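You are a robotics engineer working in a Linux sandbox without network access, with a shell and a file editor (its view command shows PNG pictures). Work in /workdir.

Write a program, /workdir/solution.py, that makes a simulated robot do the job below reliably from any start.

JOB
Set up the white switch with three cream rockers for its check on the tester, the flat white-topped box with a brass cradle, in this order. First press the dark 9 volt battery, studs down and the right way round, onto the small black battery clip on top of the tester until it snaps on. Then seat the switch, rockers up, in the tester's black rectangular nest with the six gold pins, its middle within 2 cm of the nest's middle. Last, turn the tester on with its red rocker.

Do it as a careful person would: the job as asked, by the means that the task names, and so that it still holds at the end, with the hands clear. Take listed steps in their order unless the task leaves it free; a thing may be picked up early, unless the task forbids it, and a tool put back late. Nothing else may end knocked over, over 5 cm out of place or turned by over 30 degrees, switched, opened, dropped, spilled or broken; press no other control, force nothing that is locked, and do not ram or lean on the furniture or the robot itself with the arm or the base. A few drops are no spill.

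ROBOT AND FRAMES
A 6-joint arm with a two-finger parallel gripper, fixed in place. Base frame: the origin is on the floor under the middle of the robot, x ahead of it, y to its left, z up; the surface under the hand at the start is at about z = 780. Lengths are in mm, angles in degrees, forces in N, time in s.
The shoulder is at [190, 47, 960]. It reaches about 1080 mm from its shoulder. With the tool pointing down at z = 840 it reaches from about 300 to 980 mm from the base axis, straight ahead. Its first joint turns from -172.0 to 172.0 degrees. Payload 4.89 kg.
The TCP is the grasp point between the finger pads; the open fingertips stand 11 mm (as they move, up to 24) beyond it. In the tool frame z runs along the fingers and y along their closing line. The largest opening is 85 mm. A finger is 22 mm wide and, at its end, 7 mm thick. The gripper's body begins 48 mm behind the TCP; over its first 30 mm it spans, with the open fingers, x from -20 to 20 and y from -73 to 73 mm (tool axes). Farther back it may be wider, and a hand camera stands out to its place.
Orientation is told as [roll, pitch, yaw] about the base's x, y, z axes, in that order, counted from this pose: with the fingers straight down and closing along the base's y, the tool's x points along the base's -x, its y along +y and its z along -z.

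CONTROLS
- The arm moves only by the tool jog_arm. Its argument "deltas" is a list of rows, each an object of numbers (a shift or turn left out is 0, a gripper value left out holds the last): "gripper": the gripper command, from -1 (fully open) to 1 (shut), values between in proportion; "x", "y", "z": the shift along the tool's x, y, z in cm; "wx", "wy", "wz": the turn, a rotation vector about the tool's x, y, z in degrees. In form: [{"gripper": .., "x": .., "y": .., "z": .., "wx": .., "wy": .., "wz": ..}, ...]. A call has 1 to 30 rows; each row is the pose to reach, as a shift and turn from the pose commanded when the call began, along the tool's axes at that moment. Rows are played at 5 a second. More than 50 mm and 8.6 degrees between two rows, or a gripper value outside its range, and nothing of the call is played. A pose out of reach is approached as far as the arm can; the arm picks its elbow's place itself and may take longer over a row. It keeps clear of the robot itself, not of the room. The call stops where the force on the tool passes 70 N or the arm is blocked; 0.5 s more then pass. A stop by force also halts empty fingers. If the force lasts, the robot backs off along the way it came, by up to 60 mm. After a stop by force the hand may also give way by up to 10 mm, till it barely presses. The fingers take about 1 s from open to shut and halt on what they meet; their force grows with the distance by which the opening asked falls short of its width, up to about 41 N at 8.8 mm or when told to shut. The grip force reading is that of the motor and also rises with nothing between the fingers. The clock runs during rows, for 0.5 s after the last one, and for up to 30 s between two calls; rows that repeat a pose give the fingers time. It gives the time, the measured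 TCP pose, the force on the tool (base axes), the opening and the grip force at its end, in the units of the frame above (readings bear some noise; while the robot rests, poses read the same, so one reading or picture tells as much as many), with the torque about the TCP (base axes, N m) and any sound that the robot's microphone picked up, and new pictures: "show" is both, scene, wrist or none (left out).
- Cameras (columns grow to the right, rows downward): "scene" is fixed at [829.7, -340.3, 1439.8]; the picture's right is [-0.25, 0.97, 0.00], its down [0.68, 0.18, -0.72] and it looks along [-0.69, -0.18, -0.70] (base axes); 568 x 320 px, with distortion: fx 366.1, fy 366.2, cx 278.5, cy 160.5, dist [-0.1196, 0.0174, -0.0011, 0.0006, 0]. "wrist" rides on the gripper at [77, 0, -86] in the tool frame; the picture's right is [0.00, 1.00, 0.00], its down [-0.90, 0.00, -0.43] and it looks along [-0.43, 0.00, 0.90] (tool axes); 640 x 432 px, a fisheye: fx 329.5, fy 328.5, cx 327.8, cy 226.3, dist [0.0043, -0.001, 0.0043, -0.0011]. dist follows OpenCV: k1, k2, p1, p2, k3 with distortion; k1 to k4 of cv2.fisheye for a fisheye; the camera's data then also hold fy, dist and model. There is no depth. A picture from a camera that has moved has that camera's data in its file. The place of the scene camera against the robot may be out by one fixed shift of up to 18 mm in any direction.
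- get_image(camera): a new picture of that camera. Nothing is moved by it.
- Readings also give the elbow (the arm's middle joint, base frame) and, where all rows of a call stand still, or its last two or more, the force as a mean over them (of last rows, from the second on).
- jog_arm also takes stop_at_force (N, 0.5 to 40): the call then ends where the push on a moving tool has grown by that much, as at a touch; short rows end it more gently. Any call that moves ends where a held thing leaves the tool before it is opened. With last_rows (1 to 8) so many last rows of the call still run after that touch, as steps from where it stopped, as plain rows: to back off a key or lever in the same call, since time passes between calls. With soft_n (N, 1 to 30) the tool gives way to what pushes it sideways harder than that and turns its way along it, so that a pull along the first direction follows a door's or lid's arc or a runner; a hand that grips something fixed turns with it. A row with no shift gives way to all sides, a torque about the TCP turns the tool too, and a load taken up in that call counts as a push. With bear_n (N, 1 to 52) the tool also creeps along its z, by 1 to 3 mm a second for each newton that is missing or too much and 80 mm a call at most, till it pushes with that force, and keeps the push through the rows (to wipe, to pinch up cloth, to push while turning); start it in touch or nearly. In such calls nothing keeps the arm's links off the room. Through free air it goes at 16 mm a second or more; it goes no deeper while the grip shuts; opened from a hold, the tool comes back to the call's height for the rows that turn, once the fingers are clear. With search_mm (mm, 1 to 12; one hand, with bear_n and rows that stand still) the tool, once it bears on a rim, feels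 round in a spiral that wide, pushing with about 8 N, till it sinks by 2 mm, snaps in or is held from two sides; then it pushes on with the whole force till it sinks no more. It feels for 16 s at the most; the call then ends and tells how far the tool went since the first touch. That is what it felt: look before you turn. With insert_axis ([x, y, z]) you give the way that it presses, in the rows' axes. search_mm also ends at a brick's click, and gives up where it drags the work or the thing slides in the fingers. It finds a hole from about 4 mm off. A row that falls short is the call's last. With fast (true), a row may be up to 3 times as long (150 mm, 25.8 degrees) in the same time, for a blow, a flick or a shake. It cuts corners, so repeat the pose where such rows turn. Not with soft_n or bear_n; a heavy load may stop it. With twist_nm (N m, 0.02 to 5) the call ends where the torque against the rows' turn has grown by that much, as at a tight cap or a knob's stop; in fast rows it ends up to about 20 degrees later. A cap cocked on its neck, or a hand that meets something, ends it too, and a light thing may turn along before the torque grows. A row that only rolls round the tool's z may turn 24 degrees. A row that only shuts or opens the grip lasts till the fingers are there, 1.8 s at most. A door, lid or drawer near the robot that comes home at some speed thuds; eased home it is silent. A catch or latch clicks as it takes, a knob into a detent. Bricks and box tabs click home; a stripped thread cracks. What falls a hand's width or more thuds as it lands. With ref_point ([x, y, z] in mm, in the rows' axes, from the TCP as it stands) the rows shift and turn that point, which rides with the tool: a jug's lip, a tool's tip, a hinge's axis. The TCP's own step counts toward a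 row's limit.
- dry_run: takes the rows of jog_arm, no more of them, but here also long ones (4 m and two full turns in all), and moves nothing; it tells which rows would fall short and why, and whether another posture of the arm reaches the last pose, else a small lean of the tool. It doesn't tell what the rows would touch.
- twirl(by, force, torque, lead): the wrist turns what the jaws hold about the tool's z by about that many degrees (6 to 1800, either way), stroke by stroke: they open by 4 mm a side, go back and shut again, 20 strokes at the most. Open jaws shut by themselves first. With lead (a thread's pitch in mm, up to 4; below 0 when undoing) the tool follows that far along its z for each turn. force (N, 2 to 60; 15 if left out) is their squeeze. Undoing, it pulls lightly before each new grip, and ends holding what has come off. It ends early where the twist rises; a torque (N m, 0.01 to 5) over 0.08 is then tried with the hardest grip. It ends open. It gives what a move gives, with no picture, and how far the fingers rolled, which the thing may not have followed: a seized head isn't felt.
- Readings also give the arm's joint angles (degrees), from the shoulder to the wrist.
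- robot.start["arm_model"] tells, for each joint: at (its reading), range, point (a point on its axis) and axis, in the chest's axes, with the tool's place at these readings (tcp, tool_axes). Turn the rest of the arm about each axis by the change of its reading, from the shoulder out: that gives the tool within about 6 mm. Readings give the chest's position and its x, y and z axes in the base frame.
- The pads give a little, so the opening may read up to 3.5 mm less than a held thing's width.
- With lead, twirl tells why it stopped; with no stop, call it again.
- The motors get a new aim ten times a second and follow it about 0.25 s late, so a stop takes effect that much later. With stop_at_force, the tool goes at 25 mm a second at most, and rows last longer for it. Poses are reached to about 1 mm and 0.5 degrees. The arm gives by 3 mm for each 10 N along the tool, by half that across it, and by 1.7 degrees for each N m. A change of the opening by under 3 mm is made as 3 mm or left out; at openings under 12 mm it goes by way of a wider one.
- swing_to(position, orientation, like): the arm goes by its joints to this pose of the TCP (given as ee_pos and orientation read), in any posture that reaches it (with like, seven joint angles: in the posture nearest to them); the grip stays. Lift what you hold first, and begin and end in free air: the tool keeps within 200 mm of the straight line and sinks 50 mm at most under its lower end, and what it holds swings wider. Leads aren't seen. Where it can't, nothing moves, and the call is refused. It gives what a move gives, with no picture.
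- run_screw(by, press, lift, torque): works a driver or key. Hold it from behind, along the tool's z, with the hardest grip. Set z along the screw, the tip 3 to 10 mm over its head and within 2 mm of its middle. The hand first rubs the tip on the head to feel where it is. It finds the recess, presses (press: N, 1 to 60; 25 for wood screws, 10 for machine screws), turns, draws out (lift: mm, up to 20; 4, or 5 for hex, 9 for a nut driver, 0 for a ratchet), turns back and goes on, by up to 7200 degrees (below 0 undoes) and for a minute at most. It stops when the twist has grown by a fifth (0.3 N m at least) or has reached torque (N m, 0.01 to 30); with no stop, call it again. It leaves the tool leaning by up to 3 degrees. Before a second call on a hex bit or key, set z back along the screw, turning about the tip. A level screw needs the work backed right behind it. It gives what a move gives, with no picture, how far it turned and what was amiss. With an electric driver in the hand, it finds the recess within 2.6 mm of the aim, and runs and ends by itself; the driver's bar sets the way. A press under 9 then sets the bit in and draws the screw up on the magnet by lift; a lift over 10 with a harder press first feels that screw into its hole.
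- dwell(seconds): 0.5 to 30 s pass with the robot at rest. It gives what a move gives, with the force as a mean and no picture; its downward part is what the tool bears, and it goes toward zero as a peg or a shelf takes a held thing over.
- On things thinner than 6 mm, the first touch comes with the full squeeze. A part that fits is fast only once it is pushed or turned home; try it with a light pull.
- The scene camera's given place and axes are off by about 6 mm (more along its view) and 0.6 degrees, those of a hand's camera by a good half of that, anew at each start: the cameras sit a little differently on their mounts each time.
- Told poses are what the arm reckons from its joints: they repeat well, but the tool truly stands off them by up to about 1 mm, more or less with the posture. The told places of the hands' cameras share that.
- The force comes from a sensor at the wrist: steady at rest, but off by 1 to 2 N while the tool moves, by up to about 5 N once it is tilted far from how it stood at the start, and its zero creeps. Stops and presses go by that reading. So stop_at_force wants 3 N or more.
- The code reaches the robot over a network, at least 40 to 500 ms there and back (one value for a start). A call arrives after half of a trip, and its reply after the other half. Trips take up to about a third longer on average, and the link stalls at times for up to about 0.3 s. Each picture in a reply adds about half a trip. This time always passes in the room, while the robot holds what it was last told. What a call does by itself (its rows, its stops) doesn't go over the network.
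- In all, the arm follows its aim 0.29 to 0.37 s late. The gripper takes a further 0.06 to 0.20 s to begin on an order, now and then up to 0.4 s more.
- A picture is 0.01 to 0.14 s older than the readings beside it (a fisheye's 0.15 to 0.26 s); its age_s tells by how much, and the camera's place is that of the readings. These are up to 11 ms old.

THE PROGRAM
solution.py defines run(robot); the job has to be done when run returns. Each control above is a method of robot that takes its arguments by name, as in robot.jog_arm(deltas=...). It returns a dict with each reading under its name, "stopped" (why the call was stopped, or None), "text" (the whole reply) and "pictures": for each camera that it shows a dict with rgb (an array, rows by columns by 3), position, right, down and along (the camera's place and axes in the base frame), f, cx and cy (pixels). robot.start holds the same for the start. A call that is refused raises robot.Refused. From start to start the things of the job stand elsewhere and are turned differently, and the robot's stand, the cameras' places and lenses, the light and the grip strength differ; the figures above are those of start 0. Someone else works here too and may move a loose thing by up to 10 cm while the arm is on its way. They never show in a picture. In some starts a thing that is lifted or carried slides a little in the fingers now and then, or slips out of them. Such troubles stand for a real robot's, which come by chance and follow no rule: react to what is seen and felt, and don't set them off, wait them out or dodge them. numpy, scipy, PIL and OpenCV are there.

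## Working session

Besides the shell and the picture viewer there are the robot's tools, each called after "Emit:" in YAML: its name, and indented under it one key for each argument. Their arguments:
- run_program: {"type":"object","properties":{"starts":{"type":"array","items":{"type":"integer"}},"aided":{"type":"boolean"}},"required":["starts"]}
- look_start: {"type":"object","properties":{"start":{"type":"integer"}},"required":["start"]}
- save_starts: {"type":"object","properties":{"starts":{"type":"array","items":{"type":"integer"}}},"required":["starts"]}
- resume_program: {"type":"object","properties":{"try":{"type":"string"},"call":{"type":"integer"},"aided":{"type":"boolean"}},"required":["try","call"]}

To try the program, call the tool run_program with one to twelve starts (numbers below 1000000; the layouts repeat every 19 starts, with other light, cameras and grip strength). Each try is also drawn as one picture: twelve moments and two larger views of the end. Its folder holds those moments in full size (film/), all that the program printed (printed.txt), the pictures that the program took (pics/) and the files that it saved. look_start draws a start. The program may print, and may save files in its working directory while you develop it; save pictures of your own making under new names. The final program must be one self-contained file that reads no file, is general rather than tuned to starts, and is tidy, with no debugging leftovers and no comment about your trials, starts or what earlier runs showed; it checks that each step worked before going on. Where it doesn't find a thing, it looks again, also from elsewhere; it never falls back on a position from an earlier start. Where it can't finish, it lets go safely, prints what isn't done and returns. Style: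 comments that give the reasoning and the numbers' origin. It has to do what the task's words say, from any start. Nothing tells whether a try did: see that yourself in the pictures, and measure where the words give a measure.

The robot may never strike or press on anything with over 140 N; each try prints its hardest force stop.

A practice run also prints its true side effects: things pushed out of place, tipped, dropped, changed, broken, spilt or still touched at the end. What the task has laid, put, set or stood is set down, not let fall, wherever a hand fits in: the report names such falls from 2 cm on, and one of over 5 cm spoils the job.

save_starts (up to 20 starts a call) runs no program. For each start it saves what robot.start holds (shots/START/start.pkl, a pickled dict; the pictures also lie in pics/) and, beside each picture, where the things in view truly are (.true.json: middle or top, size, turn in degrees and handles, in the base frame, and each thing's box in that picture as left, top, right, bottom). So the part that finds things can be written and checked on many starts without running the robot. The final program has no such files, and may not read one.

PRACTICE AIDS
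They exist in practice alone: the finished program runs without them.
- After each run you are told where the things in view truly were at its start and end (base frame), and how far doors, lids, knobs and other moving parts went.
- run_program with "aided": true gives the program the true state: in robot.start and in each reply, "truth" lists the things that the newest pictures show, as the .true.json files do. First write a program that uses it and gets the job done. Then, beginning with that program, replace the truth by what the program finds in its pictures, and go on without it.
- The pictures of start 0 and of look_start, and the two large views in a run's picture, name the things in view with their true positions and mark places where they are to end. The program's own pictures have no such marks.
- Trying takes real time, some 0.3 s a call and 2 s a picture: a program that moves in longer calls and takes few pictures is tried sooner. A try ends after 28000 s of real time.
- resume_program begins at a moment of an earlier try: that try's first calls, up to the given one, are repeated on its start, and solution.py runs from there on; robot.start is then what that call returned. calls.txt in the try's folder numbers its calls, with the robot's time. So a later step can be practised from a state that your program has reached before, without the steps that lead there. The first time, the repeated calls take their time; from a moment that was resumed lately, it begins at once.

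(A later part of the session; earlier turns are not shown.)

```bash
cd /workdir/dev && cat src/p1_shapes.py src/debug.py; cat e2.py e4.py; cat show.sh ed.py
```

```text
import itertools
from collections import namedtuple

import cv2
import numpy as np
from scipy.ndimage import gaussian_filter1d, map_coordinates
from scipy.optimize import least_squares
from scipy.spatial.transform import Rotation

TABLE = 780.0                       # height of the bench, from the robot's description
UP = np.array([0.0, 0.0, 1.0])
TOOL_DOWN = np.diag([-1.0, 1.0, -1.0])      # the tool's axes at orientation [0, 0, 0]


def turn(axis, degrees):
    return Rotation.from_euler(axis, degrees, degrees=True).as_matrix()


def spin(vector):
    return Rotation.from_rotvec(vector, degrees=True).as_matrix()


def wrap(degrees, period=360.0):
    return (degrees + period / 2) % period - period / 2


def unit(vector):
    return vector / (np.linalg.norm(vector) + 1e-12)


def heading(vector):
    return np.degrees(np.arctan2(vector[1], vector[0]))


def slant(vector):
    """Angle between a unit vector and the vertical."""
    return np.degrees(np.arccos(np.clip(vector[2], -1, 1)))


def lean_of(vector):
    """The level rotation vector that tips the vertical onto a unit vector."""
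    return unit(np.cross(UP, vector)) * slant(vector)


class Pose(namedtuple('Pose', 'R p')):
    """A frame: its axes are the columns of R, its origin is p."""

    def at(self, points):
        return np.asarray(points, float) @ self.R.T + self.p

    def local(self, points):
        return (np.asarray(points, float) - self.p) @ self.R

    def __matmul__(self, other):
        return Pose(self.R @ other.R, self.at(other.p))

    def inverse(self):
        return Pose(self.R.T, -self.p @ self.R)

    def shifted(self, by):
        return Pose(self.R, self.p + by)

    @property
    def yaw(self):
        return heading(self.R[:, 0])


# ---------------------------------------------------------------- shapes

# Only the signs and rough sizes of the differences between these colours are used.
WOOD, WHITE, DARK, GREY, BRASS = range(5)
COLOURS = np.array([[205, 145, 60], [220, 220, 215], [45, 45, 52], [125, 125, 125], [190, 150, 60]], np.float32)


def rectangle(x, y, half_x, half_y):
    return np.array([[1, -1], [1, 1], [-1, 1], [-1, -1]]) * [half_x, half_y] + [x, y]


def oval(x, y, half_x, half_y):
    """A disc, or a slot along x with round ends."""
    angles = np.radians(np.arange(22.5, 360, 45))
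    ring = np.c_[np.cos(angles), np.sin(angles)]
    return ring * half_y * 1.05 + np.sign(ring) * [half_x - half_y, 0] + [x, y]


def patch(outline, z, colour):
    return [(np.c_[outline, np.full(len(outline), z)], colour)]


def prism(outline, low, high, colour):
    """The faces of an upright prism, each counter-clockwise from outside."""
    sides = [(np.array([[*a, low], [*b, low], [*b, high], [*a, high]]), colour)
             for a, b in zip(outline, np.roll(outline, -1, axis=0))]
    return patch(outline[::-1], low, colour) + sides + patch(outline, high, colour)


def blocks(boxes, colour):
    """The faces of boxes given as (x, y, half x, half y, bottom, top)."""
    return [face for *plan, low, high in boxes for face in prism(rectangle(*plan), low, high, colour)]


class Shape:
    """Convex faces in painting order, sample points along their edges, and the boxes that the hand must miss."""

    def __init__(self, faces, spacing, boxes, shadow_line=-np.inf):
        self.corners = np.vstack([corners for corners, _ in faces])
        self.ends = np.cumsum([0] + [len(corners) for corners, _ in faces])
        self.colours = np.array([colour for _, colour in faces])
        self.normals = np.array([np.cross(c[1] - c[0], c[2] - c[1]) for c, _ in faces])
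        samples = []
        for index, (corners, _) in enumerate(faces):
            for a, b in zip(corners, np.roll(corners, -1, axis=0)):
                length = np.linalg.norm(b - a)
                count = max(1, int(length / spacing))
                samples += [[*(a + (b - a) * (k + 0.5) / count), *((b - a) / length), index] for k in range(count)]
        samples = np.array([sample for sample in samples if sample[2] > shadow_line])
        self.samples, self.tangents, self.owners = samples[:, :3], samples[:, 3:6], samples[:, 6].astype(int)
        self.middles = np.array([[x, y, (low + high) / 2] for x, y, _, _, low, high in boxes])
        self.halves = np.array([[dx, dy, (high - low) / 2] for _, _, dx, dy, low, high in boxes])

    def distance(self, points):
        """From each point (in the shape's frame) to the nearest box; below 0 inside one."""
        beyond = np.abs(points[:, None] - self.middles) - self.halves
        return (np.linalg.norm(np.maximum(beyond, 0), axis=2) + np.minimum(beyond.max(2), 0)).min(1)

    def hides(self, points, eye):
        """Whether the line from each point to the eye (in the shape's frame) runs 2 mm or more through a box."""
        rays = (eye - points) / np.linalg.norm(eye - points, axis=1, keepdims=True) + 1e-9
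        walls = [(self.middles + side * self.halves - points[:, None]) / rays[:, None] for side in (-1, 1)]
        return (np.maximum(*walls).min(2) - np.maximum(np.minimum(*walls).max(2), 0) > 2).any(1)


# The sizes of the three things were measured in calibrated pictures of them, and heights also by touch.
# Tester: origin in the middle of its top, x from the nest toward the clip.
TESTER_HEIGHT = 36.0
NEST = np.array([-70.0, 8.0, 0.0])
CLIP = np.array([87.1, 41.2, 0.0])
ROCKER_ON_END = np.array([93.5, -49.0, 5.0])
READY_LAMP = np.array([56.0, -48.3, 3.0])
BARE_TOP = np.array([48.0, 44.0, 0.0])


def tester_shape():
    x, y = NEST[:2]
    parts = [(*CLIP[:2], 15.0, 9.9, 0, 1.5), (83.9, -47.3, 14.9, 8.4, 0, 2.0)]   # clip, frame of the red rocker
    for side in (-1, 1):
        parts.append((x + side * 25, y, 2.5, 33.9, 0, 13.9))                     # nest walls, slotted at the ends
        parts += [(x + along, y + side * 31.4, half, 2.5, 0, 13.9) for along, half in ((-16.3, 6.1), (0, 3.9), (16.3, 6.1))]
        parts += [(x + side * 32.3, y, 1.4, 11.2, 0, 20.6), (x, y + side * 53.4, 11.2, 1.4, 0, 20.6)]   # guide tabs
    faces = blocks([(0, 0, 109, 69.5, -34, 0)], DARK) + patch(rectangle(0, 0, 108.6, 69.4), 0, WHITE)
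    faces += blocks(parts + [(44.9, -7.8, 53.9, 24.4, 0, 24.0)], DARK) + patch(rectangle(44.9, -7.8, 53.5, 21), 24, BRASS)
    # The cradle is a V between two walls.
    parts += [(44.9, -7.8 + side * 22.7, 53.9, 1.7, 0, 24) for side in (-1, 1)]
    parts += [(44.9 + along, -7.8, 6, 22, 0, 6 + abs(along) * 0.375) for along in range(-48, 49, 12)]
    boxes = parts + [(0, 0, 110, 70, -TESTER_HEIGHT, 0), (83.9, -47.3, 12, 6, 0, 7)]
    return Shape(faces, 3.0, boxes, shadow_line=-30)        # its lowest edges are lost in its own shadow


# Switch: origin in the middle of the plate's face, y along its length.
SWITCH_HEIGHT = 23.5
PLATE = 4.0                         # the depth of the plate's rim


def switch_shape():
    half = np.array([[29, -38], [29, 38], [16, 50], [-16, 50]])
    body = [(0, 0, 21, 28, -13, -PLATE), (0, 0, 13, 28, -SWITCH_HEIGHT, -13)]    # modules, terminal blocks
    plate = prism(np.vstack([half, -half]), -PLATE, 0, WHITE)
    # From behind the body hides the plate; from the front the plate hides the body.
    faces = plate[:1] + blocks(body, WHITE) + plate[1:]
    for side in (-1, 1):
        hole = oval(0, side * 41.7, 5.0, 2.7)
        faces = faces[:1] + patch(hole[::-1], -2, DARK) + faces[1:]
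        faces += patch(hole, 0, DARK) + patch(oval(0, side * 31.8, 1.3, 1.3), 0, DARK)
        faces += patch(rectangle(0, side * 9.8, 12.5, 1.2)[::-1], -SWITCH_HEIGHT, GREY)          # gaps between the blocks
        for y in (-19.6, 0, 19.6):                                               # screws, in front and behind
            faces += patch(oval(side * 22.4, y + side * 0.5, 2.6, 2.6), 1.8, GREY)
            faces += patch(oval(side * 6.8, y, 2.9, 2.9)[::-1], -SWITCH_HEIGHT, GREY)
    for y in (-19.6, 0, 19.6):                                                   # the gap round each rocker
        faces += patch(rectangle(0, y, 17.7, 6.4), 1.5, GREY) + patch(rectangle(0, y, 16.9, 5.6), 1.5, WHITE)
    return Shape(faces, 1.5, body + [(0, 0, 29, 40, -PLATE, 0), (0, 0, 20, 50, -PLATE, 0), (0, 0, 18, 26, 0, 6)])


# Battery: origin in the middle of its case, studs toward -z, x along the wide faces.
BATTERY_TOP = 21.8
BATTERY_FOOT = 24.7                 # from the origin to the ends of the studs


def battery_shape():
    x, y, z = 12.6, 8.2, BATTERY_TOP                                             # its edges are rounded
    faces = blocks([(0, 0, x, y, -z, z)], DARK)
    for side in (-1, 1):                                                         # the labels' grey band, by the studs
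        faces.append((np.array([[x, y, -z], [-x, y, -z], [-x, y, -10.6], [x, y, -10.6]]) * [side, side, 1], GREY))
    return Shape(faces, 1.2, [(0, 0, 13, 8.5, -BATTERY_FOOT, z)])


TESTER, SWITCH, BATTERY = tester_shape(), switch_shape(), battery_shape()


# ======== DEBUG (dev only)
import pickle as _pk, time as _time, traceback as _tb
np.set_printoptions(precision=1, suppress=True, linewidth=200)
_out = open('dbg.txt', 'w'); _S = dict(job=None, K={}, n=0, depth=0); _views = []; _vf = open('views.pkl', 'wb')
_N = {BATTERY: '9 volt battery', SWITCH: 'white triple switch', TESTER: 'continuity tester'}
def _P(*a): print('%5.1f' % _S['job'].arm.reading['clock'], ' ' * _S['depth'], *a, file=_out, flush=True)
def _f(x):
    if isinstance(x, Pose): return f'<{x.p} y{x.yaw:.1f} t{slant(x.R[:, 2]):.1f}>'
    if isinstance(x, Plan): return f'Plan(w{x.grip.width} tcp{x.grip.pose.p} a{x.grip.pose.R[:,2]} goal{_f(x.goal)} h{x.height:.0f})'
    if isinstance(x, (Battery, Switch)): return x.name
    if isinstance(x, View): return f'view{getattr(x, "n", "")}'
    if isinstance(x, Hold): return ''
    if isinstance(x, Grip): return f'grip{x.width}'
    if isinstance(x, (tuple, list)): return '(' + ','.join(_f(y) for y in x[:3]) + ')'
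    if isinstance(x, float): return '%.2f' % x
    return str(x)
def _truth(shape):
    t = _S['K'].get(_N[shape])
    return '' if t is None else f"TRUE {t['centre']} y{t['yaw']} t{t['tilt']} {t['foot_top_z']}"
def _wrap(cls, name, extra=None):
    old = getattr(cls, name)
    def new(self, *a, **k):
        _S['depth'] += 1; t = _time.process_time()
        try: r = old(self, *a, **k)
        finally: _S['depth'] -= 1
        _P(name, *[_f(x) for x in a if not isinstance(x, list)], '->', _f(r), extra(self, a, r) if extra else '', '[%.1fs]' % (_time.process_time() - t) if _time.process_time() - t > 1.5 else '')
        return r
    setattr(cls, name, new)
_oi = Job.__init__
def _init(self, robot):
    _S['job'] = self; _oi(self, robot)
    for t in robot.start.get('truth', []): _S['K'][t['name']] = t
    og = robot.get_image
    class R:
        Refused = robot.Refused; start = robot.start
        def __getattr__(s, n): return getattr(robot, n)
        def get_image(s, **k):
            r = og(**k)
            for t in r.get('truth', []): _S['K'][t['name']] = t
            return r
    self.robot = R()
Job.__init__ = _init
_ol = Job.look
def _look(self, camera='wrist'):
    v = _ol(self, camera); v.n = len(_views)
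    _views.append(dict(pic={**v.lens, 'rgb': cv2.imencode('.png', v.rgb)[1]}, reading={k: self.arm.reading[k] for k in ('ee_pos', 'orientation', 'gripper_width', 'clock')}, mount=v.mount,
                       poses={_N[s]: (p.R, p.p) for s, p in self.poses.items()}, truth={n: _S['K'].get(n) for n in _N.values()}))
    _pk.dump(_views[-1], _vf); _vf.flush(); _views[-1] = None
    return v
Job.look = _look
_oj = Arm.jog
def _jog(self, rows, **o):
    r = _oj(self, rows, **o); d = self.reading
    if d['stopped'] or d.get('heard') or 'out of reach' in d['text'] or 'bear_n' in o:
        _P('   jog', o, d['ee_pos'], 'F', d.get('mean force', d['wrist_force']), 'w', d['gripper_width'], 'HEARD ' + str(d['heard']) if d.get('heard') else '', (d['stopped'] or '')[:60], 'SHORT' if 'out of reach' in d['text'] else '')
    return r
Arm.jog = _jog
_wrap(Job, 'calibrate', lambda s, a, r: f"{np.round(s.mount, 2).tolist()} {_f(s.poses.get(TESTER))} {_truth(TESTER)}")
_wrap(Job, 'find', lambda s, a, r: _f(s.poses[a[0].shape]) + _truth(a[0].shape))
_wrap(Job, 'inspect', lambda s, a, r: f'v{len(_views) - 1}')
_wrap(Job, 'track_tester', lambda s, a, r: _f(s.tester))
for _c in (Battery, Switch): _wrap(_c, 'in_hand', lambda s, a, r: f"moved {_f(a[0].pose.inverse() @ r)} world {_f(a[1].tool @ r)} {_truth(s.shape)}" if r else _truth(s.shape))
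_ofp = follow_pattern
def follow_pattern(*a):
    r = _ofp(*a); _P('  pattern %.2f' % r[1]); return r
_wrap(Job, 'pick', lambda s, a, r: f"w{s.arm.opening} f{s.arm.reading['finger_force']}")
for _n in ('plan', 'free_spots', 'set_down', 'land', 'plan_shove', 'carry', 'lamp_is_lit', 'tumbled', 'move', 'feel_top', 'press_battery', 'touch', 'switch_on', 'sits_in', 'put_down'): _wrap(Job, _n)
_of = fit
_oj2 = Job.judge
def _judge(self, thing, views, guesses):
    global fit
    sup = []
    def f2(v, *a, **k):
        r = _of(v, *a, **k)
        if len(v) > 1: sup.append(round(float(r[1]), 2))
        return r
    fit = f2
    try: r = _oj2(self, thing, views, guesses)
    finally: fit = _of
    _P('  judge', [max(sup[k:k + 3]) for k in range(0, len(sup), 3)], _f(r)); return r
Job.judge = _judge
def attempt(action):
    try: action(); return True
    except Exception as t: _P(_tb.format_exc()); print('Trouble:', t); return False
_run = run
def run(robot):
    try: (globals().get('experiment') or _run)(robot)
    except Exception: _P(_tb.format_exc()); raise



import random as _r
_r.seed(_time.time())
_left = {'battery': 1, 'switch': 1}
_oc = Job.carry
def _carry(self, goal, height):
    name = 'battery' if self.hold.grip.width < 40 or abs(self.hold.grip.width - 46.5) < .1 else 'switch'
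    if _left[name] > 0:
        _left[name] -= 1
        lifted, arrived = (pose.shifted(UP * (height - pose.p[2])) @ self.hold.pose.inverse() for pose in (self.arm.pose @ self.hold.pose, goal))
        if not (self.arm.go(lifted, step=20) and self.holds()): return False
        path = self.arm.route(lifted, arrived, step=5)
        near = [p for p in path if TESTER.distance(self.tester.local([np.r_[(p @ self.hold.pose).p[:2], 810]]))[0] < (8 if name == 'battery' else 25)]
        where = _r.choice(near[:max(1, len(near) * 3 // 4)] or path)
        if not (self.arm.go(where, step=30) and self.holds()): return False
        _P('INJECT drop', name, 'at', self.tester.local((where @ self.hold.pose).p))
        self.arm.grip(self.hold.grip.width + 14); self.arm.jog([{}] * 2); self.arm.grip(0)
        return False
    return _oc(self, goal, height)
Job.carry = _carry


_rng = np.random.default_rng(int(_time.time()))
def _jolt(job, shape):
    pose = job.poses[shape]
    for _ in range(100):
        new = Pose(turn('z', _rng.uniform(-30, 30)) @ pose.R, pose.p + turn('z', _rng.uniform(0, 360)) @ X * _rng.uniform(20, 100))
        loose = [(s, p) for s, p in job.poses.items() if s is not shape and (s is TESTER or p.p[2] < 820)]
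        if all(s.distance(p.local(new.at(shape.samples))).min() > 25 for s, p in loose): break
    change = new @ pose.inverse()
    if shape is TESTER:
        for s, p in job.others(TESTER):
            if p.p[2] > 820: job.poses[s] = change @ p
    job.poses[shape] = new
    _P('INJECT shift', _N[shape], new.p - pose.p, round(wrap(new.yaw - pose.yaw)))
_count = {'battery': 0, 'switch': 0}
_om = Job.move
def _move(self, thing, seats):
    _count[thing.name] += 1
    if _count[thing.name] == 1: _jolt(self, thing.shape)
    if _count[thing.name] == 2: _jolt(self, TESTER)
    return _om(self, thing, seats)
Job.move = _move
for _n in ('feel_top', 'switch_on'):
    def _w(self, _o=getattr(Job, _n)):
        _jolt(self, TESTER); return _o(self)
    setattr(Job, _n, _w)
#!/bin/bash
# show.sh RUN: the notable lines of each start's log
for d in /workdir/runs/$1_start*; do echo "== $(basename $d) $(tail -1 $d/printed.txt) t=$(tail -1 $d/dbg.txt | cut -c1-6)"; grep "Traceback\|Error\|left the\|-> None v\|in_hand.*-> None\|pick.*False\|set_down.*False\|track_tester.*False\|touch.*False\|sits_in.*False\|lamp.*False\|missed\|calibrate.*False\|plan_shove\|free_spots\|INJECT\|SHORT" $d/dbg.txt | sed -e 's/; the comm.*//' -e 's/  */ /g' | cut -c1-${2:-150}; done
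def edit(p, pairs):
    p='/workdir/dev/src/'+p; s=open(p).read()
    for a,b in pairs:
        assert s.count(a)==1, (p,a,s.count(a))
        s=s.replace(a,b)
    open(p,'w').write(s)
def between(p,a,b,new):
    p='/workdir/dev/src/'+p; s=open(p).read()
    i=s.index(a); j=s.index(b,i) if b else len(s); open(p,'w').write(s[:i]+new+s[j:])
```

```bash
cd /workdir/dev && cat src/p2_vision.py
```

```text
# ---------------------------------------------------------------- vision

def tool_pose(reading):
    return Pose(turn('xyz', reading['orientation']) @ TOOL_DOWN, np.array(reading['ee_pos'], float))


def fingertip(opening):
    """How far the fingertips stand beyond the TCP: the linkage swings them from 24 (shut) to 11 (open)."""
    return np.interp(opening, [25, 58, 85], [24.0, 19.6, 11.0])


class View:
    """A picture with its lens. `mount` is the camera's mounting error, shared by all its views."""

    def __init__(self, picture, reading, mount):
        self.rgb = np.ascontiguousarray(picture['rgb'])
        self.lens = picture
        self.told = Pose(np.array([picture[k] for k in ('right', 'down', 'along')], float).T,
                         np.array(picture['position'], float))
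        self.mount = mount
        self.on_hand = picture['model'] == 'fisheye'
        self.tool, self.opening = tool_pose(reading), reading['gripper_width']
        self.clear = self.unhidden()
        self.wood = cv2.medianBlur((warmth(self.rgb.astype(np.float32)) > WOOD_WARMTH).astype(np.uint8), 3) * self.clear

    def camera(self, mount=None):
        mount = self.mount if mount is None else mount
        return self.told @ Pose(spin(mount[3:]), mount[:3])

    def pixels(self, points, mount=None):
        """OpenCV's fisheye and pinhole lens models."""
        x, y, z = np.moveaxis(self.camera(mount).local(points), -1, 0)
        k = self.lens['dist']
        if self.on_hand:
            radius = np.hypot(x, y) + 1e-9
            angle = np.minimum(np.arctan2(radius, z), 1.5)
            gain = angle * np.polyval([*k[::-1], 1], angle ** 2) / radius
            u, v = x * gain, y * gain
        else:
            # Far outside the picture the polynomial would fold points back in.
            a, b = (np.clip(c / np.maximum(z, 1), -1.2, 1.2) for c in (x, y))
            square = a * a + b * b
            gain = np.polyval([k[4], k[1], k[0], 1], square)
            u = a * gain + 2 * k[2] * a * b + k[3] * (square + 2 * a * a)
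            v = b * gain + k[2] * (square + 2 * b * b) + 2 * k[3] * a * b
        return np.stack([self.lens['f'] * u + self.lens['cx'], self.lens['fy'] * v + self.lens['cy']], -1)

    def index(self, points):
        """Rows and columns of points; those outside the picture land on its border, which counts as hidden."""
        return tuple(np.clip(np.round(self.pixels(points))[:, ::-1], 0, np.array(self.clear.shape) - 1).astype(int).T)

    def colours(self, points):
        """The colours at those of the points that are in view."""
        index = self.index(points)
        return self.rgb[index][self.clear[index] > 0].astype(np.float32)

    def grain(self, point):
        """Millimetres per pixel at a point."""
        return np.linalg.norm(point - self.camera().p) / self.lens['f']

    def unhidden(self):
        """Mask of the pixels that show the room, not the hand or the lens's black corners."""
        rows, columns = self.rgb.shape[:2]
        mask = np.zeros((rows, columns), np.uint8)
        mask[3:-3, 3:-3] = 1
        if self.on_hand:
            v, u = np.ogrid[:rows, :columns]
            mask[np.hypot(u - columns / 2, v - rows / 2) > 0.54 * columns] = 0
            gap, tip = self.opening / 2, fingertip(self.opening)
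            # Finger, then linkage, as convex bodies of (half width, inner y, outer y, z) sections.
            bodies = ([(12, gap - 1, gap + 9, tip + 1.5), (12, gap - 1, gap + 17, tip - 38)],
                      [(14, gap + 5, gap + 22, tip - 30), (20, 14 + 0.2 * gap, gap + 36, -48)],
                      [(20, 0, 45, -49), (20, 0, 45, -60)])
            for side in (-1, 1):
                for body in bodies:
                    corners = [(x, side * y, z) for half, *ys, z in body for x in (-half, half) for y in ys]
                    hull = cv2.convexHull(self.pixels(self.tool.at(corners)).astype(np.int32))
                    cv2.fillConvexPoly(mask, hull, 0)
        return mask


class Sheet:
    """A square of cells onto which a camera's picture, or a drawing of it, is cast. It faces the camera, or is level."""

    def __init__(self, view, middle, half, cell, level=False):
        self.view, self.cell, self.eye = view, cell, view.camera().p
        self.frame = Pose(np.eye(3) if level else spin(lean_of(unit(self.eye - middle))), np.asarray(middle, float))
        self.half = int(np.ceil(min(half / cell, 600)))
        self.size = 2 * self.half + 1

    def cells(self, points):
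        eye = self.frame.local(self.eye)
        ray = self.frame.local(points) - eye
        return (eye[:2] - ray[..., :2] * eye[2] / np.minimum(ray[..., 2:], -1)) / self.cell + self.half

    def points(self):
        rows, columns = np.mgrid[-self.half:self.half + 1, -self.half:self.half + 1]
        return self.frame.at(np.stack([columns, rows, 0 * rows], -1) * self.cell)

    def photo(self):
        """The picture on the sheet, and where it is valid."""
        u, v = np.moveaxis(self.view.pixels(self.points()).astype(np.float32), -1, 0)
        blur = max(0.4 * self.cell / self.view.grain(self.frame.p), 0.3)         # against aliasing
        rgb = cv2.GaussianBlur(self.view.rgb, (0, 0), blur)
        return (cv2.remap(rgb, u, v, cv2.INTER_LINEAR).astype(np.float32),
                cv2.remap(self.view.clear, u, v, cv2.INTER_NEAREST))

    def draw(self, things, ground=WOOD, fine=1):
        """Paints (shape, pose) pairs in order: gives each cell's colour, and its face of the last thing (else -1)."""
        colours = np.full((self.size * fine,) * 2, ground, np.uint8)
        faces = np.full(colours.shape, -1, np.int16)
        for shape, pose in things:
            cells = (self.cells(pose.at(shape.corners)) + 0.5) * fine - 0.5
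            cells = np.round(np.clip(cells, -4000, 4000) * 16).astype(np.int32)
            facing = ((pose.local(self.eye) - shape.corners[shape.ends[:-1]]) * shape.normals).sum(1) > 0
            for face in np.flatnonzero(facing):
                outline = cells[shape.ends[face]:shape.ends[face + 1]]
                cv2.fillConvexPoly(colours, outline, int(shape.colours[face]), shift=4)
                cv2.fillConvexPoly(faces, outline, int(face) if shape is things[-1][0] else -1, shift=4)
        return colours, faces

    def drawing(self, things, ground=WOOD):
        colours = COLOURS[self.draw(things, ground, fine=3)[0]]
        return cv2.resize(colours, (self.size, self.size), interpolation=cv2.INTER_AREA)


WOOD_WARMTH = 0.27


def warmth(rgb):
    """About 0.5 for the bench, its knots and shadows; about 0 for white, grey and black things."""
    return (rgb[..., 0] - rgb[..., 2]) / (rgb[..., 0] + rgb[..., 2] + 20)


def contours(rgb):
    """Gradients of brightness and warmth, saturated so that their direction counts, not the light."""
    rgb = cv2.GaussianBlur(rgb, (0, 0), 0.9)
    layers = []
    for layer, faint in ((np.log(rgb[..., 0] + rgb[..., 1] + 60), 0.06), (warmth(rgb), 0.045)):
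        dx, dy = (cv2.Sobel(layer, cv2.CV_32F, *order, scale=1 / 8) for order in ((1, 0), (0, 1)))
        strength = np.sqrt(dx * dx + dy * dy + faint ** 2)
        layers += [dx / strength, dy / strength]
    return cv2.merge(layers)


def outline_radius(view, shape, pose, level):
    """How far from its origin a thing's image reaches on a sheet through that origin."""
    return np.abs(Sheet(view, pose.p, 0, 1, level).cells(pose.at(shape.corners))).max()


def match(view, shape, attitudes, middle, reach, cell, others=(), ground=WOOD, count=1, level=False):
    """Slides drawings of a shape over a view, up to `reach` from `middle`. Gives (score, pose), best first."""
    middle = np.asarray(middle, float)
    radius = max(outline_radius(view, shape, Pose(R, middle), level) for R in attitudes) + 3 * cell
    small = Sheet(view, middle, radius, cell, level)
    large = Sheet(view, middle, (small.half + np.ceil(reach / cell)) * cell, cell, level)
    rgb, valid = large.photo()
    seen = contours(rgb)
    if others:
        # Contours that a known thing explains say nothing about the one sought.
        known = np.linalg.norm(contours(large.drawing(others)), axis=2)
        seen *= np.clip(1 - known, 0.3, 1)[..., None]
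    seen *= cv2.erode(valid, np.ones((3, 3), np.uint8))[..., None]
    scores = []
    for R in attitudes:
        template = contours(small.drawing([(shape, Pose(R, middle))], ground))
        scores.append(cv2.matchTemplate(seen, template, cv2.TM_CCORR) / (np.sum(template ** 2) + 1e-6))
    best, which = np.max(scores, 0), np.argmax(scores, 0)
    found = []
    for _ in range(count):
        _, score, _, (column, row) = cv2.minMaxLoc(best)
        shift = (np.array([column, row]) - len(best) // 2) * cell
        found.append((score, Pose(attitudes[which[row, column]], large.frame.at([*shift, 0]))))
        cv2.circle(best, (column, row), small.half, -1, -1)
    return found


def best_first(found):
    return sorted(found, key=lambda item: -item[0])


def distinct(found, apart):
    """The best of each cluster of (score, pose), best first."""
    kept = []
    for score, pose in best_first(found):
        if all(np.linalg.norm((pose.p - other.p)[:2]) > apart for _, other in kept):
            kept.append((score, pose))
    return kept


def find_edges(view, shape, pose, others, span):
    """Looks for a shape's visible colour edges within `span` pixels of where they should be.

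    Gives the samples' numbers, their expected pixels, the normals there (from dark to bright)
    and how far along these the edges are (nan where there is none).
    """
    grain, level = view.grain(pose.p), shape is TESTER      # from near by, the tester fills half the view
    sheet = Sheet(view, pose.p, outline_radius(view, shape, pose, level) + 5 * grain, grain / 2, level)
    colours, faces = sheet.draw([*others, (shape, pose)])
    points, ahead = pose.at(shape.samples), pose.at(shape.samples + 0.3 * shape.tangents)

    def across(a, b):
        along = (b - a) / (np.linalg.norm(b - a, axis=1, keepdims=True) + 1e-9)
        return along[:, ::-1] * [1, -1]

    cells = sheet.cells(points)
    outward = across(cells, sheet.cells(ahead))

    def beside(image, steps):
        column, row = np.clip(np.round(cells + steps * outward), 0, sheet.size - 1).astype(int).T
        return image[row, column]

    inner, outer = beside(colours, -2), beside(colours, 2)
    pixels = view.pixels(points)
    normals = -across(pixels, view.pixels(ahead))       # the picture's rows run downward
    # An edge is of use where its own face shows and both colours are two pixels wide. Brass mirrors the lamps.
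    used = np.flatnonzero((beside(faces, -2) == shape.owners) & (inner != outer) & (view.clear[view.index(points)] > 0)
                          & (beside(colours, -4) == inner) & (beside(colours, 4) == outer)
                          & ~((shape is TESTER) & ((inner == BRASS) | (outer == BRASS))))
    for other, place in others:
        used = used[~other.hides(place.local(points[used]), place.local(sheet.eye))]
    contrast = COLOURS[outer[used]] - COLOURS[inner[used]]
    brighter = np.sign(contrast[:, :2].sum(1, keepdims=True))
    contrast *= brighter / np.linalg.norm(contrast, axis=1, keepdims=True)
    pixels, normals = pixels[used], normals[used] * brighter
    steps = np.arange(-span - 1.5, span + 1.6, 0.5)
    u, v = np.moveaxis(pixels[:, None] + steps[:, None] * normals[:, None], -1, 0)
    profile = sum(map_coordinates(view.rgb[..., c], [v, u], float, order=1, mode='nearest') * contrast[:, c, None]
                  for c in range(3))
    slope = 2 * gaussian_filter1d(profile, 1.2, axis=1, order=1, mode='nearest')
    peak = np.argmax((slope * (1 - 0.4 * (steps / span) ** 2))[:, 2:-2], axis=1) + 2
    before, top, after = (slope[np.arange(len(used)), peak + k] for k in (-1, 0, 1))
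    offsets = steps[peak] + 0.25 * np.clip((before - after) / np.minimum(before - 2 * top + after, -1e-6), -2, 2)
    offsets[(top < 12) | (top < 0.97 * np.maximum(before, after))] = np.nan    # 12 levels a pixel is above the grain
    return used, pixels, normals, offsets


FLAT = (50, 50, 0, 0, 0, 30)        # freedom (mm, degrees) of a thing that rests on a known level
LOOSE = (30, 30, 30, 30, 30, 30)
MOUNT_PLAY = np.array([4, 4, 6, 0.5, 0.5, 0.5])     # the hand camera's stated mounting error


def fit(views, shape, pose, freedom, others=(), spans=(6, 4, 2.5, 2), axes=np.eye(3), apparent=None):
    """Moves a pose along `axes` till the shape's edges lie on those in the views.

    Given the pose `apparent` in each view alone, the camera's mount is corrected as well, till the
    views agree. Gives the pose and the share of the expected edges that lie on a real one.
    """
    mount, freedom = views[0].mount, np.array(freedom, float)
    free, calibrate = np.flatnonzero(freedom), apparent is not None

    def moved(values):
        change = np.zeros(6)
        change[free] = values[:len(free)]
        return Pose(spin(axes @ change[3:]) @ pose.R, pose.p + axes @ change[:3])

    def misses(values):
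        trial, trial_mount = moved(values), values[len(free):-1] if calibrate else None
        return np.concatenate([((view.pixels(trial.at(points), trial_mount) - pixels) * normals).sum(1) + values[-1]
                               for view, points, pixels, normals in edges] + [values / spread])

    # The last unknown is how far bright areas bleed into dark ones, in pixels.
    values = np.r_[np.zeros(len(free)), mount if calibrate else [], 0]
    spread = np.r_[freedom[free], MOUNT_PLAY if calibrate else [], 0.2]
    for span in spans:
        edges = []
        for view, guess in zip(views, apparent or [moved(values)] * len(views)):
            used, pixels, normals, offsets = find_edges(view, shape, guess, others, span)
            real = np.isfinite(offsets)
            edges.append((view, shape.samples[used[real]], (pixels + offsets[:, None] * normals)[real], normals[real]))
        values = least_squares(misses, values, loss='cauchy', f_scale=span / 3, max_nfev=12).x
        if calibrate:
            mount[:], apparent = values[len(free):-1], None
    pose, hits = moved(values), []
    for view in views:
        slack = np.clip(0.6 / view.grain(pose.p), 1, 2)     # the shapes are true to about 0.6 mm
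        hits += list(np.abs(find_edges(view, shape, pose, others, slack + 1.5)[3] - values[-1]) < slack)
    return pose, np.sum(hits) / max(len(hits), 30)


def survey(view, shape, attitudes, middle, radius, cell, others=(), ground=WOOD):
    """Matches a shape within `radius` of `middle`, in tiles small enough to share one perspective."""
    eye = view.camera().p
    tile, found = min(0.35 * (eye[2] - middle[2]), 200), []
    steps = np.arange(-round(radius / tile), round(radius / tile) + 1) * tile
    for x, y in itertools.product(steps, steps):
        place = middle + [x, y, 0]
        shown = view.clear[view.index(place + tile * np.c_[rectangle(0, 0, 0.3, 0.3), np.zeros(4)])].any()
        if shown and np.hypot(x, y) < radius + 0.6 * tile and slant(unit(eye - place)) < 68:
            found += match(view, shape, attitudes, place, tile / 2, max(cell, 0.8 * view.grain(place)),
                           others, ground, count=2, level=True)
    return found


def follow_pattern(before, after, points, reach):
    """How a patterned thing has slid and tipped between the pads from one view to another.

    `points` lie on the pattern, in the tool's frame. Gives their motion and how well the patterns then agree.
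    """
    def pattern(view, local):
        level = np.log(view.rgb.sum(2, dtype=np.float32) + 60)
        detail = cv2.GaussianBlur(level, (0, 0), 1.6) - cv2.GaussianBlur(level, (0, 0), 4.5)
        detail /= np.sqrt(cv2.GaussianBlur(detail ** 2, (0, 0), 8) + 0.02 ** 2)     # the light changes on the way
        u, v = np.moveaxis(view.pixels(view.tool.at(local)).astype(np.float32), -1, 0)
        return cv2.remap(detail * view.clear, u, v, cv2.INTER_LINEAR)

    wanted = pattern(before, points[None])[0]
    points, wanted = points[np.abs(wanted) > 0.6], wanted[np.abs(wanted) > 0.6]
    if len(points) < 50:
        return Pose(np.eye(3), np.zeros(3)), 0.0
    trials = np.array(list(itertools.product(range(-3, 4), np.arange(-2, reach), np.arange(-24, 25, 1.5))))
    for step in (0.4, 0.15, 0.05, 0):
        turns, shifts = turn('y', trials[:, 2:]), np.insert(trials[:, :2], 1, 0, axis=1)
        seen = pattern(after, points @ turns.transpose(0, 2, 1) + shifts[:, None])
        scores = seen @ wanted / (np.linalg.norm(seen, axis=1) * np.linalg.norm(wanted) + 1e-6)
        # A shift along the line of sight hardly shows; but things slide down, not sideways.
        best = np.argmax(scores - 0.006 * np.sum((shifts @ after.tool.R[:2].T) ** 2, axis=1))
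        trials = trials[best] + step * np.array(list(itertools.product(range(-3, 4), repeat=3)))
    return Pose(turns[best], shifts[best]), scores[best]
```

```bash
cd /workdir/dev && sed -n 290,335p src/p5_job.py; ls ../runs | tail -8; cat ../runs/020_start27/dbg.txt | cut -c1-220 | tail -70
```

```text
    def carrying_height(self, thing, pose, grip, goal):
        """The lowest height at which thing and hand pass everything, even after a slide."""
        hand, outline = np.vstack(hand_points(grip.width)), thing.shape.samples[::5]
        for rise in range(15, 110, 6):
            height = max(pose.p[2], goal.p[2]) + rise
            ends = [p.shifted(UP * (height - p.p[2])) @ grip.pose for p in (pose, goal)]
            for tool in [ends[0], *self.arm.route(*ends, step=15, angle=12)]:
                body = (tool @ grip.pose.inverse()).at(outline)
                points = np.vstack([tool.at(hand), body, body - UP * thing.sink])
                if self.clearance(thing.shape, points) < 3 or points[:, 2].min() < TABLE + 3:
                    break
            else:
                return height
        return None

    def plan(self, thing, goals, most_lean=62):
        """The easiest grip that takes a thing to one of the goals, or None."""
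        pose, options = self.poses[thing.shape], []
        # The goals differ only by turns about the vertical.
        grips = [grip for grip in thing.grips if goals and slant(-goals[0].R @ grip.pose.R[:, 2]) <= most_lean]
        picks = [(grip.cost + self.awkwardness(thing, pose @ grip.pose, grip.width), grip) for grip in grips]
        for (cost, grip), goal in itertools.product(cheapest(picks)[:80], goals):
            turning = abs(self.arm.split(goal @ grip.pose)[0] - self.arm.split(pose @ grip.pose)[0]) / 200
            options.append((cost + turning + self.awkwardness(thing, goal @ grip.pose, grip.width), grip, goal))
        options = cheapest(options)
        options = options[min(3 * self.hitches, len(options) // 2):]
        for _, grip, goal in options[:12] + options[12::max(len(options) // 30, 1)]:
            height = self.carrying_height(thing, pose, grip, goal)
            if height is not None:
                above = [p.shifted(UP * (height - p.p[2])) for p in (pose, goal)]
                path = [p @ grip.pose for p in (pose, *above, goal)]
                if self.arm.can_follow([self.arm.backed_off(path[0]), *path, self.arm.backed_off(path[-1])]):
                    return Plan(grip, goal, height)
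        return None

    def plan_layover(self, thing):
        """For a thing that has fallen awkwardly: to bare bench, the right way up or else just clear of things."""
        pose = self.poses[thing.shape]
        spots = self.free_spots(pose.p, np.abs(thing.shape.corners).max() + 20)
        for attitude, height in thing.layovers:
            plan = self.plan(thing, [Pose(R, spot + UP * height) for spot in spots for R in yaws(attitude, 45)])
            if plan:
                return plan
        return None

    def plan_shove(self, thing):
018_start16
018_start17
018_start18
019_start15
020_start19
020_start21
020_start24
020_start27
293.8    track_tester view45 -> True <[ 437.1 -531.5  816. ] y172.7 t0.0> 
293.8   lamp_is_lit -> False  
293.8  Traceback (most recent call last):
  File "solution.py", line 1483, in attempt
    try: action(); return True
         ~~~~~~^^
  File "solution.py", line 1515, in _w
    _jolt(self, TESTER); return _o(self)
                                ~~^^^^^^
  File "solution.py", line 1424, in new
    try: r = old(self, *a, **k)
             ~~~^^^^^^^^^^^^^^^
  File "solution.py", line 1370, in switch_on
    raise Unfinished('the READY lamp stays dark')
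<run_path>.Unfinished: the READY lamp stays dark

293.8  put_down -> None  
296.8  INJECT shift continuity tester [59.8 12.8  0. ] 17
299.0    track_tester view47 -> True <[ 437.3 -531.4  816. ] y172.8 t0.0> 
299.0   touch [ 396.5 -486.2  821. ] -80.32 -> False  
303.1    track_tester view48 -> True <[ 437.1 -531.5  816. ] y172.8 t0.0> 
303.1   lamp_is_lit -> False  
305.1    track_tester view49 -> True <[ 437.6 -531.   816. ] y172.8 t0.0> 
310.7       jog {'stop_at_force': 4} [350.9, -471.4, 845.0] F [-0.8, -0.4, 1.6] w 0.0  stopped in row 8: the force on the tool changed by as much a 
310.7   touch [ 350.5 -471.1  821. ] 262.78 -> True  
312.7      jog {'bear_n': 5} [350.5, -471.0, 845.0] F [-0.68, 0.39, 4.64] w 0.0   
314.7      jog {'bear_n': 9} [350.5, -471.0, 844.9] F [-1.12, 1.27, 8.37] w 0.0   
316.6      jog {'bear_n': 14} [350.5, -471.0, 844.9] F [-1.54, 2.5, 13.1] w 0.0   
318.6      jog {'bear_n': 21} [350.5, -471.0, 844.8] F [-2.12, 4.32, 20.06] w 0.0   
320.6      jog {'bear_n': 30} [350.5, -471.0, 844.8] F [-2.84, 6.55, 28.91] w 0.0   
322.6      jog {'bear_n': 42} [350.5, -471.0, 844.7] F [-3.78, 9.46, 40.41] w 0.0   
326.5    track_tester view50 -> True <[ 437.2 -531.5  816. ] y172.8 t0.0> 
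326.5   lamp_is_lit -> False  
328.3    track_tester view51 -> True <[ 438.1 -531.9  816. ] y172.8 t0.0> 
333.9       jog {'stop_at_force': 4} [351.8, -471.5, 845.2] F [-0.2, -0.8, 1.5] w 0.0  stopped in row 7: the force on the tool changed by as much a 
333.9   touch [ 350.7 -471.1  821. ] 262.76 -> True  
335.9      jog {'bear_n': 5} [351.8, -471.5, 845.2] F [-0.31, 0.38, 4.51] w 0.0   
337.8      jog {'bear_n': 9} [351.8, -471.5, 845.1] F [-0.58, 1.33, 8.37] w 0.0   
339.8      jog {'bear_n': 14} [351.8, -471.5, 845.1] F [-0.98, 2.62, 13.61] w 0.0   
341.8      jog {'bear_n': 21} [351.8, -471.5, 845.0] F [-1.53, 4.27, 20.3] w 0.0   
343.9      jog {'bear_n': 30} [351.8, -471.4, 845.0] F [-2.19, 6.45, 28.96] w 0.0   
345.8      jog {'bear_n': 42} [351.7, -471.4, 844.9] F [-3.16, 9.36, 40.67] w 0.0   
349.8    track_tester view52 -> True <[ 437.1 -531.8  816. ] y172.8 t0.0> 
349.8   lamp_is_lit -> False  
351.6    track_tester view53 -> True <[ 437.7 -531.   816. ] y172.8 t0.0> 
357.1       jog {'stop_at_force': 4} [351.1, -470.1, 844.9] F [-0.5, -0.5, 0.9] w 0.0  stopped in row 7: the force on the tool changed by as much a 
357.1   touch [ 350.5 -471.5  821. ] 262.77 -> True  
359.3      jog {'bear_n': 5} [351.2, -470.1, 844.8] F [-0.73, 0.24, 4.65] w 0.0   
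361.3      jog {'bear_n': 9} [351.2, -470.1, 844.8] F [-1.0, 1.16, 8.39] w 0.0   
363.2      jog {'bear_n': 14} [351.2, -470.1, 844.8] F [-1.37, 2.36, 13.05] w 0.0   
365.2      jog {'bear_n': 21} [351.2, -470.1, 844.7] F [-1.94, 4.13, 19.96] w 0.0   
367.2      jog {'bear_n': 30} [351.2, -470.2, 844.7] F [-2.56, 6.4, 29.2] w 0.0   
369.1      jog {'bear_n': 42} [351.3, -470.2, 844.6] F [-3.51, 9.34, 40.39] w 0.0   
373.0    track_tester view54 -> True <[ 437.4 -531.5  816. ] y172.8 t0.0> 
373.0   lamp_is_lit -> False  
373.0  Traceback (most recent call last):
  File "solution.py", line 1483, in attempt
    try: action(); return True
         ~~~~~~^^
  File "solution.py", line 1515, in _w
    _jolt(self, TESTER); return _o(self)
                                ~~^^^^^^
  File "solution.py", line 1424, in new
    try: r = old(self, *a, **k)
             ~~~^^^^^^^^^^^^^^^
  File "solution.py", line 1370, in switch_on
    raise Unfinished('the READY lamp stays dark')
<run_path>.Unfinished: the READY lamp stays dark

373.0  put_down -> None  
```

```bash
cd /workdir/dev && cat ../runs/020_start27/dbg.txt | cut -c1-200 | sed -n 1,110p | grep -v "bear_n" | tail -62
```

```text
147.3   plan battery -> Plan(w26.0 tcp[ 0.   0.  17.4] a[ 0.  0. -1.] goal<[ 345.  -561.7  844. ] y-7.3 t0.0> h871)  
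157.9   pick battery grip26.0 -> True w26.0 f27.4 
160.7   carry <[ 345.  -561.7  844. ] y-7.3 t0.0> 871.00 -> True  
160.7    in_hand  view23 -> <[ 0.1  0.  18.1] y90.0 t180.0> moved <[ 0.   0.2 -0.2] y0.0 t0.0> world <[ 345.1 -562.   871.2] y-7.1 t0.2> TRUE [345.0, -562.0, 871.0] y173.0 t1 [847.0, 894.0] 
160.7    track_tester view23 -> True <[ 437.  -532.1  816. ] y172.7 t0.0> 
163.1    in_hand  view24 -> <[ 0.1 -0.3 17.9] y90.0 t180.0> moved <[-0.3  0.2  0. ] y0.0 t0.0> world <[ 344.6 -561.7  854.5] y-7.5 t0.4> TRUE [345.0, -562.0, 854.0] y172.0 t1 [831.0, 878.0] 
163.1    track_tester view24 -> True <[ 437.1 -532.   816. ] y172.7 t0.0> 
169.2        jog {'stop_at_force': 4} [345.2, -562.1, 860.8] F [0.2, -0.5, 1.3] w 26.0  stopped in row 8: the force on the tool changed by as much a 
169.2    land <[ 345.7 -561.9  861.9] y82.7 t180.0> 0 -> -1.07  
169.2   set_down battery <[ 345.  -561.7  844. ] y-7.3 t0.0> -> True  
171.9  move battery -> True  
173.5    track_tester view25 -> True <[ 437.  -531.8  816. ] y172.9 t0.0> 
176.9      judge [0.92] <[ 345.6 -561.8  843. ] y-8.0 t0.0>
176.9   inspect battery [ 345.5 -561.8  844. ] <[ 345.5 -561.8  844. ] y-7.3 t0.0> -> <[ 345.6 -561.8  843. ] y-8.0 t0.0> v26 
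176.9  find battery -> None <[ 345.6 -561.8  843. ] y-8.0 t0.0>TRUE [345.0, -562.0, 843.0] y172.0 t0 [819.0, 866.0] 
176.9  sits_in battery <[87.1 41.2 28. ] y0.0 t0.0> 1.80 4 -> True  
178.9    track_tester view27 -> True <[ 435.1 -531.4  816. ] y172.8 t0.0> 
182.8       jog {'stop_at_force': 4} [344.0, -561.5, 889.7] F [0.0, 0.1, 2.0] w 0.0  stopped in row 7: the force on the tool changed by as much a 
182.8   touch [ 345.6 -561.8  864.8] 172.88 -> True  
193.8  press_battery 839.70 -> on  
200.0      judge [0.9, 0.88] <[  45.7 -739.5  803.5] y-2.6 t0.0>
200.0   inspect switch [  45.7 -739.9  803.5] <[  45.7 -739.9  803.5] y-2.7 t0.0> -> <[  45.7 -739.5  803.5] y-2.6 t0.0> v29 
200.0  find switch -> None <[  45.7 -739.5  803.5] y-2.6 t0.0>TRUE [45.0, -740.0, 792.0] y177.0 t0 [780.0, 805.0] 
200.0  INJECT shift white triple switch [ 59.7 -66.4   0. ] -4
200.0   plan switch -> Plan(w58.0 tcp[  0.  -26.    2.6] a[ 0.  0. -1.] goal<[ 503.6 -548.1  839.5] y-7.2 t0.0> h878)  
204.3   pick switch grip58.0 -> False w85.2 f0.1 
204.3  move switch -> False  
215.4      judge [0.67, 0.47, 0.51, 0.35, 0.32, 0.32, 0.63] <[  45.  -738.9  803.5] y-2.6 t0.0>
215.4   inspect switch [ 105.4 -805.9  803.5] <[ 105.4 -805.9  803.5] y-6.8 t0.0> -> <[  45.  -738.9  803.5] y-2.6 t0.0> v32 [6.5s]
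215.4  find switch -> None <[  45.  -738.9  803.5] y-2.6 t0.0>TRUE [45.0, -740.0, 792.0] y177.0 t0 [780.0, 805.0] [6.5s]
215.4  INJECT shift continuity tester [-76.7   7.6   0. ] -24
215.4   plan switch -> Plan(w58.0 tcp[ 0.  26.   2.6] a[ 0.  0. -1.] goal<[ 414.3 -566.8  839.5] y149.0 t0.0> h878)  
230.1   pick switch grip58.0 -> True w58.4 f28.0 
236.7       jog {} [400.4, -587.9, 881.4] F [-0.2, 0.1, 0.6] w 58.4 HEARD pop  
237.8   carry <[ 414.3 -566.8  839.5] y149.0 t0.0> 878.50 -> True  
237.8       pattern 0.94
237.8    in_hand  view35 -> <[-26.7   0.    2.5] y90.0 t179.6> moved <[ 0.  -0.5 -0.3] y0.0 t0.4> world <[ 414.1 -566.4  877.6] y149.0 t0.6> TRUE [415.0, -566.0, 867.0] y-33.0 t0 [854.0, 879.0] 
237.8    track_tester view35 -> True <[ 435.  -533.9  816. ] y172.8 t0.0> [1.6s]
243.5       pattern 0.94
243.5    in_hand  view36 -> <[-26.6   0.    2.1] y90.0 t179.9> moved <[ 0.  -0.4  0.1] y0.0 t0.1> world <[ 503.6 -550.4  906.4] y172.7 t0.1> TRUE [504.0, -550.0, 895.0] y-9.0 t0 [882.0, 908.0] 
243.5    track_tester view36 -> True <[ 434.9 -535.1  816. ] y172.7 t0.0> 
247.7       pattern 0.93
247.7    in_hand  view37 -> <[-26.6   0.    2.2] y90.0 t179.8> moved <[ 0.  -0.4 -0. ] y0.0 t0.2> world <[ 503.1 -551.8  858.7] y172.7 t0.1> TRUE [504.0, -551.0, 847.0] y-9.0 t0 [834.0, 860.0] 
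247.7    track_tester view37 -> True <[ 434.8 -535.4  816. ] y172.7 t0.0> 
252.9        jog {'stop_at_force': 4} [500.2, -578.2, 848.4] F [-0.3, 0.3, 0.2] w 58.0  stopped in row 4: the force on the tool changed by as much a 
259.7    land <[ 499.9 -578.5  841.8] y-97.3 t179.8> 2 -> 0.30  
259.7   set_down switch <[ 414.3 -566.8  839.5] y149.0 t0.0> -> True  [4.2s]
262.6  move switch -> True  [5.0s]
265.9    track_tester view38 -> True <[ 434.7 -533.8  816. ] y172.6 t0.0> 
270.0      judge [0.79] <[ 504.3 -549.9  839.1] y171.6 t0.0>
270.0   inspect switch [ 503.2 -552.2  839.5] <[ 503.2 -552.2  839.5] y172.7 t0.0> -> <[ 504.3 -549.9  839.1] y171.6 t0.0> v39 
270.0  find switch -> None <[ 504.3 -549.9  839.1] y171.6 t0.0>TRUE [504.0, -551.0, 828.0] y-9.0 t0 [816.0, 841.0] 
270.0  sits_in switch <[-70.    8.   23.5] y0.0 t0.0> 4 4 -> True  
270.0  INJECT shift continuity tester [-29.9 -88.4   0. ] 5
273.0    track_tester view40 -> True <[ 435.4 -530.3  816. ] y172.8 t0.0> 
273.0   touch [ 313.1 -569.9  821. ] 267.97 -> False  
277.5    track_tester view41 -> True <[ 436.9 -531.3  816. ] y172.7 t0.0> 
277.5   lamp_is_lit -> False  
279.4    track_tester view42 -> True <[ 437.6 -531.2  816. ] y172.8 t0.0> 
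285.2       jog {'stop_at_force': 4} [351.1, -470.8, 844.9] F [-0.5, -0.2, 2.2] w 0.0 HEARD click stopped in row 8: the force on the tool changed by as much a 
285.2   touch [ 350.4 -470.8  821. ] 262.70 -> True  
288.2    track_tester view43 -> True <[ 437.1 -531.5  816. ] y172.7 t0.0> 
```

```bash
cd /workdir/dev && grep -oh "HEARD [a-z, ]*" ../runs/0*/dbg.txt | sed 's/ stopped.*//' | sort | uniq -c; ls ../runs/015_start*/ | head -20; grep -il "drop" ../runs/01[45]_start*/* 2>/dev/null | head; awk 'length>120{print FILENAME": "FNR": "length}' src/p*.py
```

```text
     24 HEARD click
      1 HEARD click  
      1 HEARD pop  
     24 HEARD snap  
      1 HEARD thud
../runs/015_start10/:
calls.txt
dbg.txt
film
film.png
pics
printed.txt
solution.py
views.pkl

../runs/015_start12/:
calls.txt
dbg.txt
film
film.png
pics
printed.txt
solution.py
views.pkl

../runs/014_start0/solution.py
../runs/014_start11/solution.py
../runs/014_start2/solution.py
../runs/014_start5/solution.py
../runs/014_start8/solution.py
../runs/014_start9/solution.py
../runs/015_start10/solution.py
../runs/015_start12/solution.py
../runs/015_start13/solution.py
../runs/015_start3/solution.py
src/p1_shapes.py: 148: 124
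src/p1_shapes.py: 151: 122
src/p1_shapes.py: 174: 122
src/p2_vision.py: 85: 121
src/p4_things.py: 48: 124
src/p5_job.py: 115: 122
src/p5_job.py: 231: 124
```

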